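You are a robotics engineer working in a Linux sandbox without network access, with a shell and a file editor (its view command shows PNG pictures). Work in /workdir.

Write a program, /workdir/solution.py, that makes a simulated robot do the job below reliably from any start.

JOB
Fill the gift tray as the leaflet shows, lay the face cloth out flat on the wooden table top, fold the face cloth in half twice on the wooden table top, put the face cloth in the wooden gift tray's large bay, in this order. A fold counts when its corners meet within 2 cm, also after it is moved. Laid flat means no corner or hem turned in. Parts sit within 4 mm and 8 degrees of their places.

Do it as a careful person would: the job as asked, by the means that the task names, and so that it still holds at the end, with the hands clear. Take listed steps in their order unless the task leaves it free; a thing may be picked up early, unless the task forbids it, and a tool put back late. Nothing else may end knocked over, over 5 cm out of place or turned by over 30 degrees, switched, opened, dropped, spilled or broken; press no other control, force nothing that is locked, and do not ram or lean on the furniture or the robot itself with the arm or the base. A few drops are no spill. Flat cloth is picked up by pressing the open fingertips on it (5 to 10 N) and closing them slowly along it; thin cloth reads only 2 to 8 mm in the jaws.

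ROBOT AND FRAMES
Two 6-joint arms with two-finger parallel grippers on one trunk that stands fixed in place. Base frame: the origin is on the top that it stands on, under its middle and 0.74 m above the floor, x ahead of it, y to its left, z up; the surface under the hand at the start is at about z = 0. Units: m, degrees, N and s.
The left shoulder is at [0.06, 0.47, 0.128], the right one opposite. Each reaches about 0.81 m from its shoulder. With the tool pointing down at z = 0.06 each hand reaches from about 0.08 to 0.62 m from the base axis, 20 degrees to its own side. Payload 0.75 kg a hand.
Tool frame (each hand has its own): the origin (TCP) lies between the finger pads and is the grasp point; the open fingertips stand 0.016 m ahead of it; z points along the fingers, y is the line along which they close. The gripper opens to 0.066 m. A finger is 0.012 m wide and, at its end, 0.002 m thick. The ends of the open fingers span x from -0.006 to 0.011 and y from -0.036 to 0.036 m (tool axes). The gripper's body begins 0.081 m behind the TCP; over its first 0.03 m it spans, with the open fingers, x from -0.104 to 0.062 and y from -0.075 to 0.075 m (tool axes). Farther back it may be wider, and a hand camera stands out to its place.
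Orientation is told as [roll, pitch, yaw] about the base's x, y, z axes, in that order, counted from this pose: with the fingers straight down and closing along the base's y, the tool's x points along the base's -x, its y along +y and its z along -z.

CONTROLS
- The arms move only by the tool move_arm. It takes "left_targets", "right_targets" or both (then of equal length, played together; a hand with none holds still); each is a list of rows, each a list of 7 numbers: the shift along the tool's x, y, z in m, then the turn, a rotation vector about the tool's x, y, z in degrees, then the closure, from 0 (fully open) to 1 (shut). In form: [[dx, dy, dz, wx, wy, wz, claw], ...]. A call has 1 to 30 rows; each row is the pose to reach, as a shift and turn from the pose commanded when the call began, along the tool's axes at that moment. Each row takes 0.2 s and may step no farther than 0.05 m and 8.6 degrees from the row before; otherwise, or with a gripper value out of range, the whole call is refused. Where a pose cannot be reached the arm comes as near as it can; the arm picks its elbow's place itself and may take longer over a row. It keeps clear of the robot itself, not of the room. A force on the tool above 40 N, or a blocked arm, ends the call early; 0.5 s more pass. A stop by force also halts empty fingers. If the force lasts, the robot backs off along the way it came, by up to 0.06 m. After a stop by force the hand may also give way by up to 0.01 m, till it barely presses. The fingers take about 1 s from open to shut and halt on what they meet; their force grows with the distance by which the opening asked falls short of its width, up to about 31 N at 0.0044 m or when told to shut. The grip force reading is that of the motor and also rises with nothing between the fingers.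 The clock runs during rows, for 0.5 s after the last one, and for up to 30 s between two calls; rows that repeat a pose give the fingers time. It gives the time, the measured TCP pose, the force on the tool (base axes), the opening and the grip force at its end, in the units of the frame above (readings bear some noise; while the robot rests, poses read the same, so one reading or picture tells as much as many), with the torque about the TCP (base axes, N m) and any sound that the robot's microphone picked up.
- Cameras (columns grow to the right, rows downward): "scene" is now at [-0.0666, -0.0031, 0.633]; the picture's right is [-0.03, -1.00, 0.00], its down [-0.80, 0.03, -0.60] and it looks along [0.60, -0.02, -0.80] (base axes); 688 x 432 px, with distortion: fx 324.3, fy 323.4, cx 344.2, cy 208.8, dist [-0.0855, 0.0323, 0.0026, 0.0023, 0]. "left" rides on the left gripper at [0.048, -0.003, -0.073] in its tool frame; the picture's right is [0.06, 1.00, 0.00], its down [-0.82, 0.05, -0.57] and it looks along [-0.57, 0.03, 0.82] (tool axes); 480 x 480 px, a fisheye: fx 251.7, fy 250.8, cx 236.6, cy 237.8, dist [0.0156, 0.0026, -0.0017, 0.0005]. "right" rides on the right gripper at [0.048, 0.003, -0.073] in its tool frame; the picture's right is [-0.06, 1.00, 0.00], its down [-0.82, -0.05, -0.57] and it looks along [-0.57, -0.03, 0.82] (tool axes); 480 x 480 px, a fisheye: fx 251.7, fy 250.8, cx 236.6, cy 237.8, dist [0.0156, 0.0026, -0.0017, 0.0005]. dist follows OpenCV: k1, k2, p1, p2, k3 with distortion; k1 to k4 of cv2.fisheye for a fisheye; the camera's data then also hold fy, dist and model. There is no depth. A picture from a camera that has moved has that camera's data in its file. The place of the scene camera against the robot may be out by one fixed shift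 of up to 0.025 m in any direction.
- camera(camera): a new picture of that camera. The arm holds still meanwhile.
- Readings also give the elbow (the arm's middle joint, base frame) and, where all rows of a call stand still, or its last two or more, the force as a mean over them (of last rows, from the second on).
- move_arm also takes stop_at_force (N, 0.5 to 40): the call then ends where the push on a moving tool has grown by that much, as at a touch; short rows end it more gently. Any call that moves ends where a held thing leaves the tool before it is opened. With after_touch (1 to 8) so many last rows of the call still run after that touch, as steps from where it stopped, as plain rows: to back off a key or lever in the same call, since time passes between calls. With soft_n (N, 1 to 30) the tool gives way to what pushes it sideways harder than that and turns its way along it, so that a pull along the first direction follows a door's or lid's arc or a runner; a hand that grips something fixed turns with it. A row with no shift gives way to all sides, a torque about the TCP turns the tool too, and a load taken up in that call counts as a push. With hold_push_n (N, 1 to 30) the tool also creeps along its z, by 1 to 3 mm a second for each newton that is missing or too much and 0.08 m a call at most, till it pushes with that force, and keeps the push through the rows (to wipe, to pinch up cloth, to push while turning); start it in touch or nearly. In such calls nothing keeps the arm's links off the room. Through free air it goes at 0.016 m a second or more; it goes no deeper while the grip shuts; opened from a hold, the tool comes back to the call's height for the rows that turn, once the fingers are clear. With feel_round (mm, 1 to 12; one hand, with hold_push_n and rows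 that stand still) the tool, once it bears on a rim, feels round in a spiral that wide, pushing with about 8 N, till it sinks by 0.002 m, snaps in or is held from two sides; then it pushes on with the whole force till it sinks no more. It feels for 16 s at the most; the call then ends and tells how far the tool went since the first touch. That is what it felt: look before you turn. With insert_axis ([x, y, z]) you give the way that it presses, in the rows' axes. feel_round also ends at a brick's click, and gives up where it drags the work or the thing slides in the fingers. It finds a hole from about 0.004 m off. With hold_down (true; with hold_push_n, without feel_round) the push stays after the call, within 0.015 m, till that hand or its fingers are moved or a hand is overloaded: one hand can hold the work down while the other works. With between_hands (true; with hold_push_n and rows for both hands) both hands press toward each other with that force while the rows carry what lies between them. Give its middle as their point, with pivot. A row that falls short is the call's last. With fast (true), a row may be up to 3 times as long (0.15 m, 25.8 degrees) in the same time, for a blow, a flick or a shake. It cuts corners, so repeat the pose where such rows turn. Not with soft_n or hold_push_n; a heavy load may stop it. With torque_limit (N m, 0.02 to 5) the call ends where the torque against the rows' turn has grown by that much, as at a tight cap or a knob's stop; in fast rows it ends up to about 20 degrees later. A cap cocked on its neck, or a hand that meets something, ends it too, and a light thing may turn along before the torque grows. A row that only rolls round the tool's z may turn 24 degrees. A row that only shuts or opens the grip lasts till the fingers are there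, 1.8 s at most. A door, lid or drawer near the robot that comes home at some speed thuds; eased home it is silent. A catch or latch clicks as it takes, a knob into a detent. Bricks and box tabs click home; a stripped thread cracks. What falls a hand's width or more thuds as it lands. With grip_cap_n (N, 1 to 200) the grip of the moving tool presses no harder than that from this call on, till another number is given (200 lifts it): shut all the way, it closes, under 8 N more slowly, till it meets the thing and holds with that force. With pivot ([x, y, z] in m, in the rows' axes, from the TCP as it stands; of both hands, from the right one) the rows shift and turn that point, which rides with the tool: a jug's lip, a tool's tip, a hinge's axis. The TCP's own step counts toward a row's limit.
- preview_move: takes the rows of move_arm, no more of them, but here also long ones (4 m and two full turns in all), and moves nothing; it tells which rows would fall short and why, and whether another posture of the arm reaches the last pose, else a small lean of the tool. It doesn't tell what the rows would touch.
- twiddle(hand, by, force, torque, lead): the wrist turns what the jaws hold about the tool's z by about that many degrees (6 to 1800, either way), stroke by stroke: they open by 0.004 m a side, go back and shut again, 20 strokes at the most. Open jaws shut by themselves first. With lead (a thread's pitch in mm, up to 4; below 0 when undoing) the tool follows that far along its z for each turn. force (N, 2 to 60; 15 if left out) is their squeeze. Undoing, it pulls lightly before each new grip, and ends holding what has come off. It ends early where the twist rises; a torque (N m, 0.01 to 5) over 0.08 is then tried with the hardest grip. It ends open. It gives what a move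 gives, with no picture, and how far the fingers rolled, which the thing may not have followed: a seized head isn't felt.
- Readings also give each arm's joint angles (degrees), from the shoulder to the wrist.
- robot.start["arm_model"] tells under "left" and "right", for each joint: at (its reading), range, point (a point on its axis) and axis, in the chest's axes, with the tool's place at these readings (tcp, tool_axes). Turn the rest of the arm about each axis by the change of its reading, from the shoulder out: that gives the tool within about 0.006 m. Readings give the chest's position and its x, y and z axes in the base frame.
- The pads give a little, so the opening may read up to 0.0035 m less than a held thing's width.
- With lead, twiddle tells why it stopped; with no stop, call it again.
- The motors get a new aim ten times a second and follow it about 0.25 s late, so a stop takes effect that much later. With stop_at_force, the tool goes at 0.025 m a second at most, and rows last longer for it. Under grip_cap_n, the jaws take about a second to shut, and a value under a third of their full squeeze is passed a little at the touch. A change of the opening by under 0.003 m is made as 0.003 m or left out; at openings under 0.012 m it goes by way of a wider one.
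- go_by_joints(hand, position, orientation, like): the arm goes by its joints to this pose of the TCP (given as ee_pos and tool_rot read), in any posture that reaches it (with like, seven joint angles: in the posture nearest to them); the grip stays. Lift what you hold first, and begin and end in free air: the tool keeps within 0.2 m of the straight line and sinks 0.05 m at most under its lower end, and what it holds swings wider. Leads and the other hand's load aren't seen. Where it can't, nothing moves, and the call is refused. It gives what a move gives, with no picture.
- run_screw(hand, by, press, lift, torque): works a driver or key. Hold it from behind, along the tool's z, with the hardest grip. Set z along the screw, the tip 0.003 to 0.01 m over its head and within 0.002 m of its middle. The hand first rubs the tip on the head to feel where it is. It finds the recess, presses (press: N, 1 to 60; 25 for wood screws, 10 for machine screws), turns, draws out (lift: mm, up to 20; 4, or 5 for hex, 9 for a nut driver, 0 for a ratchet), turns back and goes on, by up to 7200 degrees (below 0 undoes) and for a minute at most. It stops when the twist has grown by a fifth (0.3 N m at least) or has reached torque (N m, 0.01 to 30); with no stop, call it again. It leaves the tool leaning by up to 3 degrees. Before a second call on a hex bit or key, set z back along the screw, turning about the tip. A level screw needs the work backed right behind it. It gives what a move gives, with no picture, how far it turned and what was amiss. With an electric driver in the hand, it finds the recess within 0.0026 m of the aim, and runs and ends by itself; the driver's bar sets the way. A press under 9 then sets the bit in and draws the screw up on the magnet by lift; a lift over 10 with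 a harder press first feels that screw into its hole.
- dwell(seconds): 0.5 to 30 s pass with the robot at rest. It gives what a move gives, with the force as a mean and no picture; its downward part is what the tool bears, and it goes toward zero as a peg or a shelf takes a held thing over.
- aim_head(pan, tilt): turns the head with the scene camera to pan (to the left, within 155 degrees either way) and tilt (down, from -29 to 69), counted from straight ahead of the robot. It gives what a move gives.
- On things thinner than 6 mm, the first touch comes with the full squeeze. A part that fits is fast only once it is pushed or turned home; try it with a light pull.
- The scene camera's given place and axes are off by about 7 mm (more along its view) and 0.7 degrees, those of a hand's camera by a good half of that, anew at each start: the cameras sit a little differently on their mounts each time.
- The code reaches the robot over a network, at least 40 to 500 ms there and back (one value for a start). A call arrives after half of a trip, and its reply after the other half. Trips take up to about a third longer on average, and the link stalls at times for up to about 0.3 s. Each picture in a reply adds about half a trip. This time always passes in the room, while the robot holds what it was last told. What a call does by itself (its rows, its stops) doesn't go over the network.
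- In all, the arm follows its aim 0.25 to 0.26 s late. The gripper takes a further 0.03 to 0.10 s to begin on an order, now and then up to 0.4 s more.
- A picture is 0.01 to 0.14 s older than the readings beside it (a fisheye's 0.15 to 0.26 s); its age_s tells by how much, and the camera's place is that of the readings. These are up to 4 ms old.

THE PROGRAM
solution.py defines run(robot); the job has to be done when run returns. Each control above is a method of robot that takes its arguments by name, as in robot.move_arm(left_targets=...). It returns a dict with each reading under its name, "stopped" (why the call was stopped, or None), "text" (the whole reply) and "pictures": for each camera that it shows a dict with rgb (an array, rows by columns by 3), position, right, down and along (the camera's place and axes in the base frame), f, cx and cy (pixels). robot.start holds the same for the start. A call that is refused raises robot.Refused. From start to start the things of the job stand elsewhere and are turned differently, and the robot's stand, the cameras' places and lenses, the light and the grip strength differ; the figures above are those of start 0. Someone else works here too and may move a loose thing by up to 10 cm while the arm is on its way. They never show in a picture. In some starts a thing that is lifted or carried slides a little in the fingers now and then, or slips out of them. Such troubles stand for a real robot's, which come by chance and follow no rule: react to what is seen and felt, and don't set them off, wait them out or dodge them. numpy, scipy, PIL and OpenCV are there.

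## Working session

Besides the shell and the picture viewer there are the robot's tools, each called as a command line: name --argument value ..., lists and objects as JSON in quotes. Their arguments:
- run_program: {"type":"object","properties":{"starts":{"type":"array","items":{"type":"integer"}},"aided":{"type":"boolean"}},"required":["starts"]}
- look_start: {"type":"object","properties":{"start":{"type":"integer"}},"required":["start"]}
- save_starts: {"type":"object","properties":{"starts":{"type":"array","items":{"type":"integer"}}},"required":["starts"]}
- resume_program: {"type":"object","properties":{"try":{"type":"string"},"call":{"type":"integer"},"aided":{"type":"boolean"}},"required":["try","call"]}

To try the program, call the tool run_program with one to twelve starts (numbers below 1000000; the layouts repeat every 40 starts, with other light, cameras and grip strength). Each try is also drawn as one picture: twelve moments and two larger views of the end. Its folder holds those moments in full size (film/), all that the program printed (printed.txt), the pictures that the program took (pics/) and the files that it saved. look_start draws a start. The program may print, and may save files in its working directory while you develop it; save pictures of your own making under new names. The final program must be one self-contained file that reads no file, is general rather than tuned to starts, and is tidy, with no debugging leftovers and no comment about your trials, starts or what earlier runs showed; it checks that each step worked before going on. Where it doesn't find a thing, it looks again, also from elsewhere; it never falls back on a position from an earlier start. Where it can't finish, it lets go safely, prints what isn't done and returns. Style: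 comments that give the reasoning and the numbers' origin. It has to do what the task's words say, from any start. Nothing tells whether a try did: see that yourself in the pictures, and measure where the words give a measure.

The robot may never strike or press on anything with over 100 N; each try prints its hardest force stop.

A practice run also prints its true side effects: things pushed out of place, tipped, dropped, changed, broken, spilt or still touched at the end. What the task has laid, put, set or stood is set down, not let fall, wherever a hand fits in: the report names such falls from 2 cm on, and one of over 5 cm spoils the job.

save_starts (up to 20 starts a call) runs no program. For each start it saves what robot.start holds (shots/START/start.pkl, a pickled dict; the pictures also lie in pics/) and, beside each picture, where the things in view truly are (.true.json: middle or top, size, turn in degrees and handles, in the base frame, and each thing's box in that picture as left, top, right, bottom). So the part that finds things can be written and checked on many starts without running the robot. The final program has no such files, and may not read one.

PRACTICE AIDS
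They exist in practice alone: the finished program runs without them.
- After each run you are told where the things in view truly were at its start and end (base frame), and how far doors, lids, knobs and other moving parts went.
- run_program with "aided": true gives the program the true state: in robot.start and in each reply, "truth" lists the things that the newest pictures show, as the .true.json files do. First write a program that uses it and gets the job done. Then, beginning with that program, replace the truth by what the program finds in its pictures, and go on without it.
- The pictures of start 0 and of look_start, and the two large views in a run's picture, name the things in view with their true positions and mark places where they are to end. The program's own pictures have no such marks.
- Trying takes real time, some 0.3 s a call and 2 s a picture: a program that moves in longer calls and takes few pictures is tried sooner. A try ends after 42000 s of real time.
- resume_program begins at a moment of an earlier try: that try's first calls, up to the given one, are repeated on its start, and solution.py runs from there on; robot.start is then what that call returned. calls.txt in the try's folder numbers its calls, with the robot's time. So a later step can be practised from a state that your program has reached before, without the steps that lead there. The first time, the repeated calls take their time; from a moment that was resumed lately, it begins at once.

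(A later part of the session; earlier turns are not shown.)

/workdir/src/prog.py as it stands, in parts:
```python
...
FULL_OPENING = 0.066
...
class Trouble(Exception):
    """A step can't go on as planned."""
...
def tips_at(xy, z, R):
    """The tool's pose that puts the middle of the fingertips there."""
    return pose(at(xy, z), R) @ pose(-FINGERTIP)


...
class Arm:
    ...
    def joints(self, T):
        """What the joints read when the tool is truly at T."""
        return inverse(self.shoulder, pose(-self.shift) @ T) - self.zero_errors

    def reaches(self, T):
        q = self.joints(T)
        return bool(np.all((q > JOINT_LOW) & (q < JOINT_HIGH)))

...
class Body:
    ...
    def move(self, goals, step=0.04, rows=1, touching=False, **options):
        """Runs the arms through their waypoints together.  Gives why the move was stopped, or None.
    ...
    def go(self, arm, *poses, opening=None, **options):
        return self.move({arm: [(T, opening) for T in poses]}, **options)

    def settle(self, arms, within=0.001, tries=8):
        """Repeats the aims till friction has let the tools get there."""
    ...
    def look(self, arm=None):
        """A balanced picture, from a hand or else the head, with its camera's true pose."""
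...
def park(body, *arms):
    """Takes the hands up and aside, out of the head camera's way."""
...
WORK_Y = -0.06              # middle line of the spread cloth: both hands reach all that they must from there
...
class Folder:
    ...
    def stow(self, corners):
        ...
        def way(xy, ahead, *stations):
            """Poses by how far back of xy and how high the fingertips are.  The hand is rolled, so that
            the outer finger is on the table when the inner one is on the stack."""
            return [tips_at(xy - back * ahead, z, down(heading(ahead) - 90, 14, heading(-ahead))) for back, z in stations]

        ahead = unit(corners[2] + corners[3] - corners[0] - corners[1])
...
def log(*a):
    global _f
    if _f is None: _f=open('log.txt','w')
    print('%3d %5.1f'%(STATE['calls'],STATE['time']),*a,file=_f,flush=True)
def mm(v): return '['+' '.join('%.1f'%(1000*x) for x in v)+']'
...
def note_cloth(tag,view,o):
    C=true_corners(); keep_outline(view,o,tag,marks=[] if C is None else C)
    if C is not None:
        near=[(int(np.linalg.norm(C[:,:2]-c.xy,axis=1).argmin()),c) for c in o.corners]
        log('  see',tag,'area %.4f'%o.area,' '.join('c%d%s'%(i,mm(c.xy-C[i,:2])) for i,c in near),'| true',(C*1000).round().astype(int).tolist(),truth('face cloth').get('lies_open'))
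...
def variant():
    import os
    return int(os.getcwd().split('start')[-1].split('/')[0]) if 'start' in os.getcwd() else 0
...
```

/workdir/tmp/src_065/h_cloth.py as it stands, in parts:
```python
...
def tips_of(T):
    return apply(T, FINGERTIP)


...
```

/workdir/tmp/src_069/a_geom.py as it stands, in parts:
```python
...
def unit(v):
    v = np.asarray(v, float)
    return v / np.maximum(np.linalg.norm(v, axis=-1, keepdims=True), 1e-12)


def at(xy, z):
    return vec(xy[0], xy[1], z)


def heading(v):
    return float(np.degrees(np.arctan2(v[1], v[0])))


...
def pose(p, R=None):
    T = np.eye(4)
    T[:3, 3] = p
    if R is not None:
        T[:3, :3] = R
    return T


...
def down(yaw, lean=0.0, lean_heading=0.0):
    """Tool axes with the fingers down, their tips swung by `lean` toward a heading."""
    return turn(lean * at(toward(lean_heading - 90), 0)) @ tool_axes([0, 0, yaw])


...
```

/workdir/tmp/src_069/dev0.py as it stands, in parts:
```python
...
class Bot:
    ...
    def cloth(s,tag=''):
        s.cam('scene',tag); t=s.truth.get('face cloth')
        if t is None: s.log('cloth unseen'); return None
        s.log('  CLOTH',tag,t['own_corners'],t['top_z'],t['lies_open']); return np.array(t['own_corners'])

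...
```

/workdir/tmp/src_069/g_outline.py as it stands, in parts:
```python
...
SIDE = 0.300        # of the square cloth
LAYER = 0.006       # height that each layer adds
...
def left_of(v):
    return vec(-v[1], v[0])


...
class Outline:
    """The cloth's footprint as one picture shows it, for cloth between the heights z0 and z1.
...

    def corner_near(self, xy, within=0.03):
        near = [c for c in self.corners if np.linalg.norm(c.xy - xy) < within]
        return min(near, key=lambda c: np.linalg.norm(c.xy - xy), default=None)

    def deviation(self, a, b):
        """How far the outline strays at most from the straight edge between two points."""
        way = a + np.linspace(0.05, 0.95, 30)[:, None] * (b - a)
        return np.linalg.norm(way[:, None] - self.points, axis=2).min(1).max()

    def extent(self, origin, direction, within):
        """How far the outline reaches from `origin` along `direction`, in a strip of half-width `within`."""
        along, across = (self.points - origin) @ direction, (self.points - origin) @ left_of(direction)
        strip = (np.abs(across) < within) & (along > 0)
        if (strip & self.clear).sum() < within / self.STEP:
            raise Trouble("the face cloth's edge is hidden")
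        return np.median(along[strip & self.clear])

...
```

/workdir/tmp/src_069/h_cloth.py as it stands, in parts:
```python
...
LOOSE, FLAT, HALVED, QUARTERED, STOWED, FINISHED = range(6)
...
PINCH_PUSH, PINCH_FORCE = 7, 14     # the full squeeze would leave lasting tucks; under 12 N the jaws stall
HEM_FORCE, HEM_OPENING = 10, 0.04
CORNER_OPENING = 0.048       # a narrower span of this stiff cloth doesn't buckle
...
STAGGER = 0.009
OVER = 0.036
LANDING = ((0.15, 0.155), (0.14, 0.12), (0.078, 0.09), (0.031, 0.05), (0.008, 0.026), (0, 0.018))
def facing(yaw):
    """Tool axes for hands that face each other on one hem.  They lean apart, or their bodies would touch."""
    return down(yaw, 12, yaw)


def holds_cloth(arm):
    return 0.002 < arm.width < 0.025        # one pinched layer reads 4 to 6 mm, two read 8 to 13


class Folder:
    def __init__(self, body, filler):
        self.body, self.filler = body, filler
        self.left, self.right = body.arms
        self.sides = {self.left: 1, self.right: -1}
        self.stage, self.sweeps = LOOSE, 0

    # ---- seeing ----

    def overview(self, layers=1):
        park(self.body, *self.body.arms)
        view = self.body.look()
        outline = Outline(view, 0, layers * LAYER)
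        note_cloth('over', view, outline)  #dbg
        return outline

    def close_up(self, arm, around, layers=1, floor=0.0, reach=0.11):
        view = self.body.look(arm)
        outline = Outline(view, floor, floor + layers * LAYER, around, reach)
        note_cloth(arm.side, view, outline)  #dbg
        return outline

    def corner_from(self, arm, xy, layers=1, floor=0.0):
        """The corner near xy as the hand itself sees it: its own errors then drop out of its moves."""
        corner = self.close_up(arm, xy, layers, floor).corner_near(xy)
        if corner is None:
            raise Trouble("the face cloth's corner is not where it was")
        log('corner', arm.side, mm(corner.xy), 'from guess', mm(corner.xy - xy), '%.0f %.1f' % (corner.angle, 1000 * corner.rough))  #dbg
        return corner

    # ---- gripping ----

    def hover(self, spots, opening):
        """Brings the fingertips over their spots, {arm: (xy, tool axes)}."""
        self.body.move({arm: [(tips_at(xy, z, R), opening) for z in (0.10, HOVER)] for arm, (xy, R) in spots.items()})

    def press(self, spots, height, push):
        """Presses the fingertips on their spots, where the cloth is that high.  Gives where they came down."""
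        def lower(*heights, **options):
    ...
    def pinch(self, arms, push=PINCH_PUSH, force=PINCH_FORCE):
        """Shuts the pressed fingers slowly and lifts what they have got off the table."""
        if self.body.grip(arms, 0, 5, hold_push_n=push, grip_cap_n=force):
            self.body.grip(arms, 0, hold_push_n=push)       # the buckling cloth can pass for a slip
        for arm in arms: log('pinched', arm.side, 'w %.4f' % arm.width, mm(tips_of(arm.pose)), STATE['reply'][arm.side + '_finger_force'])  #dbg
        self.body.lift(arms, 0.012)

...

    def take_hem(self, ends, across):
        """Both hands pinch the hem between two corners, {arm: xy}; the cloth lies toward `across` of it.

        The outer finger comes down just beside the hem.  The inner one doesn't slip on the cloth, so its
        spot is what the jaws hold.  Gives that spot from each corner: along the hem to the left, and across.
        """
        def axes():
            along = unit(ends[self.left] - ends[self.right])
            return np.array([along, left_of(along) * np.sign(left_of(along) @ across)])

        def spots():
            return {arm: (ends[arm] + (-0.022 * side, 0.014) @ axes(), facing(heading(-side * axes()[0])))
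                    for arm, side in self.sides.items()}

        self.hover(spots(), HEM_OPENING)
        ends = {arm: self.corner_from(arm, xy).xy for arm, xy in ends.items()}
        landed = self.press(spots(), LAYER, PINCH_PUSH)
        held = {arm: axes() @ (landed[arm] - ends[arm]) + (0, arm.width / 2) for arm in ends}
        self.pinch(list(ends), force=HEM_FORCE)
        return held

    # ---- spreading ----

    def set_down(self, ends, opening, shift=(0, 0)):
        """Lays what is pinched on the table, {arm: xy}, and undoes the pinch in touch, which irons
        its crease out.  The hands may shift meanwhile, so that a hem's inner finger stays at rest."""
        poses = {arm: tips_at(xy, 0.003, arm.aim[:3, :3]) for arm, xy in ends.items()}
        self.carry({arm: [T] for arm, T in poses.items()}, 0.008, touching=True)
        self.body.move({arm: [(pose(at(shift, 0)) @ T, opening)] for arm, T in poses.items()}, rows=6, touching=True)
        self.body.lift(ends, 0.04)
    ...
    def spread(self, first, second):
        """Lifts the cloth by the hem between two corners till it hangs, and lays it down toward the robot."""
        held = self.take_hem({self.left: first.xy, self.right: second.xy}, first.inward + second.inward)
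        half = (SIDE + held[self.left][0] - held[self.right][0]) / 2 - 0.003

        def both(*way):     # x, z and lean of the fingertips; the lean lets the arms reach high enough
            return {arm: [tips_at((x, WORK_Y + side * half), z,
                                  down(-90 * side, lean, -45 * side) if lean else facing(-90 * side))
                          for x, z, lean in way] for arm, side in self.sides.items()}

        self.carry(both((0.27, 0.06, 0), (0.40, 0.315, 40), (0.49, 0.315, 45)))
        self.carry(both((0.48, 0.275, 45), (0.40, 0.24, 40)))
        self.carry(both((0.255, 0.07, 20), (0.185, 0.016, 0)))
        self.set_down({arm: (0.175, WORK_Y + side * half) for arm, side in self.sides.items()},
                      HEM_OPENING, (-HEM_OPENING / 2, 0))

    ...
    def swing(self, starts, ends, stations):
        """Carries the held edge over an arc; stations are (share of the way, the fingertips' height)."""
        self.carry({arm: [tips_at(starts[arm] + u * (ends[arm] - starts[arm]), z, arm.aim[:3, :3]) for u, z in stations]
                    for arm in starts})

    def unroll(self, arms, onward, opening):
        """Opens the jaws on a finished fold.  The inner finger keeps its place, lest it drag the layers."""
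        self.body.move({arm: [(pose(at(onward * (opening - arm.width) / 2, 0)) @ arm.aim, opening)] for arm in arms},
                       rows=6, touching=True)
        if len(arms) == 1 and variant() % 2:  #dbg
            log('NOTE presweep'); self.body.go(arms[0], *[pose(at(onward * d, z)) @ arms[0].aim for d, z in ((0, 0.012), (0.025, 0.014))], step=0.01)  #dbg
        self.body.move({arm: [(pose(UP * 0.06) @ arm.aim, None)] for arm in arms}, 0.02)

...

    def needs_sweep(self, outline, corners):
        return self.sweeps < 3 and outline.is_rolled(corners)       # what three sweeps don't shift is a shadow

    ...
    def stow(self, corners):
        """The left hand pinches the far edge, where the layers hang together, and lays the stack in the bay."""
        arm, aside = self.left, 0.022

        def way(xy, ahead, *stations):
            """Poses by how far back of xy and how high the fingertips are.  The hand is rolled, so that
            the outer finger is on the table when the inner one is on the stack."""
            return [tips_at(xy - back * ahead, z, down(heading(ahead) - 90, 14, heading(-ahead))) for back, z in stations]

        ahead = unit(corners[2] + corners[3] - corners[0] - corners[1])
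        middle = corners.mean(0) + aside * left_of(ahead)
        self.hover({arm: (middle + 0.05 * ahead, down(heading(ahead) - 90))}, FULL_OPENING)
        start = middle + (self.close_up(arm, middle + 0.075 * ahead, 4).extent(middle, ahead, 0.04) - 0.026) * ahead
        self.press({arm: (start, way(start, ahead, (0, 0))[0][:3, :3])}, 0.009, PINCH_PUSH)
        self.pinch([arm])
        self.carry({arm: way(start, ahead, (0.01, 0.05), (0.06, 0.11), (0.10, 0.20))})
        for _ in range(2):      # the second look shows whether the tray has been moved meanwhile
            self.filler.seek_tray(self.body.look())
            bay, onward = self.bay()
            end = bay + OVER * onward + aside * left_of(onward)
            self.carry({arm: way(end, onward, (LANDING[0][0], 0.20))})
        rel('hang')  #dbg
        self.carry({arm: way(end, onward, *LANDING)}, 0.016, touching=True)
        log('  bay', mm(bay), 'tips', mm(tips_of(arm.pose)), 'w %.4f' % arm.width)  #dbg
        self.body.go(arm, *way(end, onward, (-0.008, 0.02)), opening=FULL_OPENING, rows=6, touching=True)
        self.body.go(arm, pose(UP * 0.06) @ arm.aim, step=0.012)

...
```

```bash
cd /workdir && cat > tmp/ed.py <<'E'
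def sub(f,a,b):
    f='/workdir/src/'+f; s=open(f).read(); assert s.count(a)==1,(f,a,s.count(a)); open(f,'w').write(s.replace(a,b))
def between(f,a,b,new):
    """replace from the start of a up to (not including) b"""
    f='/workdir/src/'+f; s=open(f).read(); assert s.count(a)==1,(f,a,s.count(a)); i=s.index(a); j=s.index(b,i+len(a)) if b else len(s); open(f,'w').write(s[:i]+new+s[j:])
E
cd tmp && python3 - <<'E'
from ed import *
f='h_cloth.py'
between(f,'OVER = 0.036','def holds_cloth','''HEM_ALONG = 0.022           # a hem is gripped this far from its corners
HEM_ALONG = (0.016, 0.031)[variant() % 2]  #dbg
# The stack is let go this far beyond the bay's middle, which just leaves room for the outer finger.
RELEASE = 0.046
# The way there: distance left and the fingertips' height.  The stack hangs 0.11 m and its lowest layer fans
# out ahead by 0.03 m; that has to meet the floor right behind the near wall and trail, or it would tuck under.
LANDING = ((0.175, 0.15), (0.17, 0.112), (0.085, 0.09), (0.033, 0.05), (0.008, 0.026), (0, 0.018))


''')
between(f,'    def overview(self','    # ---- gripping','''    def overview(self, layers=1):
        park(self.body, *self.body.arms)
        self.outline = Outline(self.body.look(), 0, layers * LAYER)
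        note_cloth('over', self.outline.view, self.outline)  #dbg
        return self.outline

    def close_up(self, arm, around, layers=1):
        """The outline as the hand itself sees it, so that its own errors drop out of its moves."""
        outline = Outline(self.body.look(arm), 0, layers * LAYER, around, 0.12)
        note_cloth(arm.side, outline.view, outline)  #dbg
        # Head and hand agree to some 15 mm; beyond that someone has moved the cloth.
        if not holds_cloth(arm): log('  agree %.1f' % (1000 * outline.distance_from(self.outline)))  #dbg
        if not holds_cloth(arm) and outline.distance_from(self.outline) > 0.022:
            raise Trouble('the face cloth is not where it was')
        return outline

    def corner_from(self, arm, xy):
        corner = self.close_up(arm, xy).corner_near(xy)
        log('corner', arm.side, mm(corner.xy), 'from guess', mm(corner.xy - xy), '%.0f %.1f' % (corner.angle, 1000 * corner.rough))  #dbg
        return corner

''')
sub(f,"        self.stage, self.sweeps = LOOSE, 0\n","        self.stage, self.sweeps = LOOSE, 0\n        self.outline = None     # as the head saw it last\n")
between(f,'    def take_hem(self','    # ---- spreading','''    def take_hem(self, ends, across, lean):
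        """Both hands pinch the hem between two corners, {arm: xy}; the cloth lies toward `across` of it.

        The outer finger comes down just beside the hem.  The inner one doesn't slip on the cloth, so
        the jaws gather what lies up to its spot.  Gives the corners as the hands saw them.
        """
        def spots():
            along = unit(ends[self.left] - ends[self.right])
            inward = left_of(along) * np.sign(left_of(along) @ across)
            return {arm: (ends[arm] - side * HEM_ALONG * along + 0.014 * inward,
                          down(heading(-side * along), lean, heading(-side * along))) for arm, side in self.sides.items()}

        self.hover(spots(), HEM_OPENING)
        ends = {arm: self.corner_from(arm, xy).xy for arm, xy in ends.items()}
        self.press(spots(), LAYER, PINCH_PUSH)
        self.pinch(list(ends), force=HEM_FORCE)
        return ends

''')
sub(f,'''        held = self.take_hem({self.left: first.xy, self.right: second.xy}, first.inward + second.inward)
        half = (SIDE + held[self.left][0] - held[self.right][0]) / 2 - 0.003
''','''        apart = 12      # the hands lean apart, or their bodies would touch on a slack hem
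        half = SIDE / 2 - HEM_ALONG - 0.006     # a little slack, lest they pull it out of each other's grip
        self.take_hem({self.left: first.xy, self.right: second.xy}, first.inward + second.inward, apart)
''')
sub(f,"if lean else facing(-90 * side))","if lean else down(-90 * side, apart, -90 * side))")
between(f,'    def unroll(self','    def needs_sweep','''    def unroll(self, arms, onward, opening, stroke):
        """Opens the jaws on a finished fold.  The inner finger keeps its place, lest it drag the layers;
        then it rises a little and strokes onward, which tips the gathered hem the right way."""
        self.body.move({arm: [(pose(at(onward * (opening - arm.width) / 2, 0)) @ arm.aim, opening)] for arm in arms},
                       rows=6, touching=True)
        self.body.move({arm: [(pose(at(onward * d, z)) @ arm.aim, None) for d, z in ((0, 0.012), (stroke, 0.014), (stroke, 0.06))]
                        for arm in arms}, 0.012)

    def fold_first(self, corners):
        """Both hands bring the far edge onto the near one."""
        back = unit(corners[0] - corners[3])
        far = self.take_hem({self.left: corners[3], self.right: corners[2]}, back, 0)
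        near = {arm: xy + (SIDE - 0.016) * back for arm, xy in far.items()}     # the pinch draws the cloth along

        def ends():     # the gathered hem unrolls to some 30 mm, and the stagger skews it a little
            along = unit(near[self.left] - near[self.right])
            return {arm: near[arm] + (STAGGER - side * (HEM_ALONG + 0.002)) * along - (0.0295 - 0.0025 * side) * left_of(along)
                    for arm, side in self.sides.items()}

        starts = {arm: tips_of(arm.aim)[:2] for arm in far}
        self.swing(starts, ends(), ((0.05, 0.03), (0.25, 0.08), (0.5, 0.095), (0.7, 0.08)))
        for arm in far:
            with contextlib.suppress(Trouble):      # if the corner is hidden now, the estimate has to do
                near[arm] = self.corner_from(arm, near[arm]).xy
        self.swing(starts, ends(), ((1, 0.028), (1, 0.012)))
        self.body.settle(self.body.arms, 0.0015, 3)
        for arm in near: log('fold1 w %.4f' % arm.width, 'end err', mm(tips_of(arm.pose) - at(ends()[arm], 0.012)))  #dbg
        self.unroll(self.body.arms, back, 0.046, 0)

    def fold_second(self, corners):
        """The right hand brings the middle of the right end, both layers, onto the left end."""
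        arm, middle = self.right, 0.072
        along = unit(corners[0] - corners[1])
        ahead = -left_of(along)

        def end_seen(guess, outward):
            """The point of an end that lies `middle` ahead of the open edge."""
            outline = self.close_up(arm, guess - 0.02 * ahead, 2)
            inner = guess - 0.04 * outward - 0.04 * ahead
            inner += (middle - outline.extent(inner + 0.015 * outward, -ahead, 0.016)) * ahead
            log('  end', mm(inner + outline.extent(inner, outward, 0.015) * outward - guess))  #dbg
            return inner + outline.extent(inner, outward, 0.015) * outward

        R = down(heading(ahead))
        self.hover({arm: (corners[1] + middle * ahead + 0.022 * along, R)}, CORNER_OPENING)
        right_end = end_seen(corners[1] + middle * ahead, -along)
        left_end = right_end + corners[0] - corners[1] - 0.018 * along      # the pinch draws the cloth along
        landed = self.press({arm: (right_end + 0.022 * along, R)}, 2 * LAYER, PINCH_PUSH)[arm]
        # From the end to the inner finger, and 11 mm by which the layers creep on when they are let go.
        held = landed - right_end + (arm.width / 2 + 0.011) * along
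        held -= 2 * (held @ along) * along      # mirrored by the fold
        self.pinch([arm])
        if arm.width < 0.006:
            raise Trouble('the pinch has missed a layer')
        # Half way over, and a little toward the robot, the hand's camera has the left end in full view.
        self.swing({arm: landed}, {arm: left_end + held - 0.02 * ahead}, ((0.05, 0.03), (0.25, 0.08), (0.55, 0.09)))
        with contextlib.suppress(Trouble):
            left_end = end_seen(left_end, along)
        self.swing({arm: landed}, {arm: left_end + held}, ((0.75, 0.072), (1, 0.038), (1, 0.02)))
        self.body.settle([arm], 0.0015, 3)
        log('fold2 held', mm(held), 'end err', mm(tips_of(arm.pose) - at(left_end + held, 0.02)))  #dbg
        self.unroll([arm], along, FULL_OPENING, 0.025)

''')
sub(f,"bay + OVER * onward","bay + RELEASE * onward")
g='g_outline.py'
between(g,'    def corner_near(','    def deviation','''    def corner_near(self, xy):
        near = [c for c in self.corners if np.linalg.norm(c.xy - xy) < 0.03]
        if not near:
            raise Trouble("the face cloth's corner is not where it was")
        return min(near, key=lambda c: np.linalg.norm(c.xy - xy))

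    def distance_from(self, other):
        """How near the other outline four fifths of this one's clear points are."""
        gaps = np.linalg.norm(self.points[self.clear, None] - other.points, axis=2).min(1)
        return np.percentile(gaps, 80) if len(gaps) else np.inf

''')
E
cd ..; head -12 src/a_geom.py; cat build.py; grep -n "def down" -A8 src/a_geom.py
```

```text
import itertools

import cv2
import numpy as np
from scipy.optimize import least_squares
from scipy.spatial.transform import Rotation

# ----------------------------------------------------------------------------
# Geometry.  Poses are 4 x 4 matrices in the base frame; angles are degrees.
# ----------------------------------------------------------------------------
FINGERS_DOWN = np.diag([-1.0, 1.0, -1.0])     # tool axes at roll = pitch = yaw = 0
UP = np.array([0.0, 0.0, 1.0])
"""python3 build.py dev [main.py] | final : joins src/[a-z]_*.py into solution.py"""
import sys,glob,re
mode=sys.argv[1]; out=[]
files=sorted(glob.glob('/workdir/src/[a-z]_*.py'))
for f in files:
    lines=[l for l in open(f).read().split('\n') if not re.match(r'from [a-z]_\w+ import \*',l)]
    if mode=='final': lines=[l for l in lines if not l.rstrip().endswith('#dbg')]
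    out.append('\n'.join(lines).strip('\n'))
if mode=='dev':
    out.append(open('/workdir/src/dbgtools.py').read())
    open('/workdir/src/prog.py','w').write('\n\n\n'.join(out)+'\n')
    main=open(sys.argv[2]).read() if len(sys.argv)>2 else 'import prog\ndef run(robot):\n    prog.run(Spy(robot))\n'
    open('/workdir/solution.py','w').write("import sys; sys.path.insert(0,'/workdir/src'); sys.dont_write_bytecode=True\nfrom prog import *\n"+main)
else: open('/workdir/solution.py','w').write('\n\n\n'.join(out)+'\n')
86:def down(yaw, lean=0.0, lean_heading=0.0):
87-    """Tool axes with the fingers down, their tips swung by `lean` toward a heading."""
88-    return turn(lean * at(toward(lean_heading - 90), 0)) @ tool_axes([0, 0, yaw])
89-
90-
91-# ----------------------------------------------------------------------------
92-# Pictures
93-# ----------------------------------------------------------------------------
94-def tints(rgb):
```

```bash
cd /workdir/tmp && python3 - <<'E'
from ed import *
f='h_cloth.py'
sub('a_geom.py','import itertools\n','import contextlib\nimport itertools\n')
sub(f,'RELEASE = 0.046','RELEASE = 0.037')
sub(f,'((0.175, 0.15), (0.17, 0.112), (0.085, 0.09), (0.033, 0.05)','((0.167, 0.15), (0.162, 0.112), (0.08, 0.09), (0.031, 0.05)')
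sub(f,"HEM_ALONG = (0.016, 0.031)[variant() % 2]  #dbg\n","")
sub(f,"        back = unit(corners[0] - corners[3])\n","        back = unit(corners[0] - corners[3])\n        globals()['HEM_ALONG'] = (0.016, 0.031)[variant() % 2]  #dbg\n")
sub(f,'''            return [tips_at(xy - back * ahead, z, down(heading(ahead) - 90, 14, heading(-ahead))) for back, z in stations]
''','''            R = down(heading(ahead) - 90, 14, heading(-ahead))
            return [tips_at(xy - min(back, xy[0] - 0.17) * ahead, z, R) for back, z in stations]    # 0.17: off the shoulder
''')
E
cd .. && python3 build.py dev && python3 -c "
import sys; sys.path.insert(0,'src')
from prog import *
n,(body,tray)=pickle.load(open('runs/066_start2/cp_cal.pkl','rb'))
for arm,side in ((body.left,1),(body.right,-1)):
  for x,z,lean in ((0.27,0.06,0),(0.40,0.315,40),(0.49,0.315,45),(0.48,0.275,45),(0.40,0.24,40),(0.255,0.07,20),(0.175,0.003,0)):
    T=tips_at((x,WORK_Y+side*0.122),z,down(-90*side,lean,-45*side) if lean else down(-90*side,12,-90*side)); print(arm.side,x,z,arm.reaches(T),arm.joints(T).round())
for y in (0.40,0.47,0.55):
  for z in (0.2,0.11): T=tips_at((0.17,y),z,down(-90,14,180)); print(body.left.reaches(T),body.left.joints(T).round())
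"
```

```text
left 0.27 0.06 True [-61.  18.  96.  -7.  55.  36.]
left 0.4 0.315 True [-53.   8.  69.   6.  63.  39.]
left 0.49 0.315 True [-44.  18.  57.  -1.  59.  49.]
left 0.48 0.275 True [-45.  15.  70.  -0.  50.  48.]
left 0.4 0.24 True [-53.   7.  85.   7.  48.  37.]
left 0.255 0.07 True [-69.  12. 105.  12.  45.  17.]
left 0.175 0.003 True [-73.  17. 110.  -5.  41.  24.]
right 0.27 0.06 True [ 50.   1. 120.   8.  51. -48.]
right 0.4 0.315 True [ 39.  -9.  90.   3.  60. -54.]
right 0.49 0.315 True [ 30.   2.  80.  12.  56. -65.]
right 0.48 0.275 True [ 31.  -0.  90.  12.  47. -66.]
right 0.4 0.24 True [ 39. -10. 105.   4.  46. -55.]
right 0.255 0.07 True [ 60.  -7. 129.  -9.  39. -27.]
right 0.175 0.003 True [ 65.   0. 135.   7.  35. -33.]
True [-25. -35. 125.  -5. 103.  67.]
True [-25. -32. 140.  -5.  84.  69.]
True [ -2. -38. 127.   0. 106.  91.]
True [ -2. -35. 142.   0.  87.  91.]
True [ 25. -35. 125.   7. 103. 118.]
True [ 25. -31. 140.   7.  84. 116.]
```

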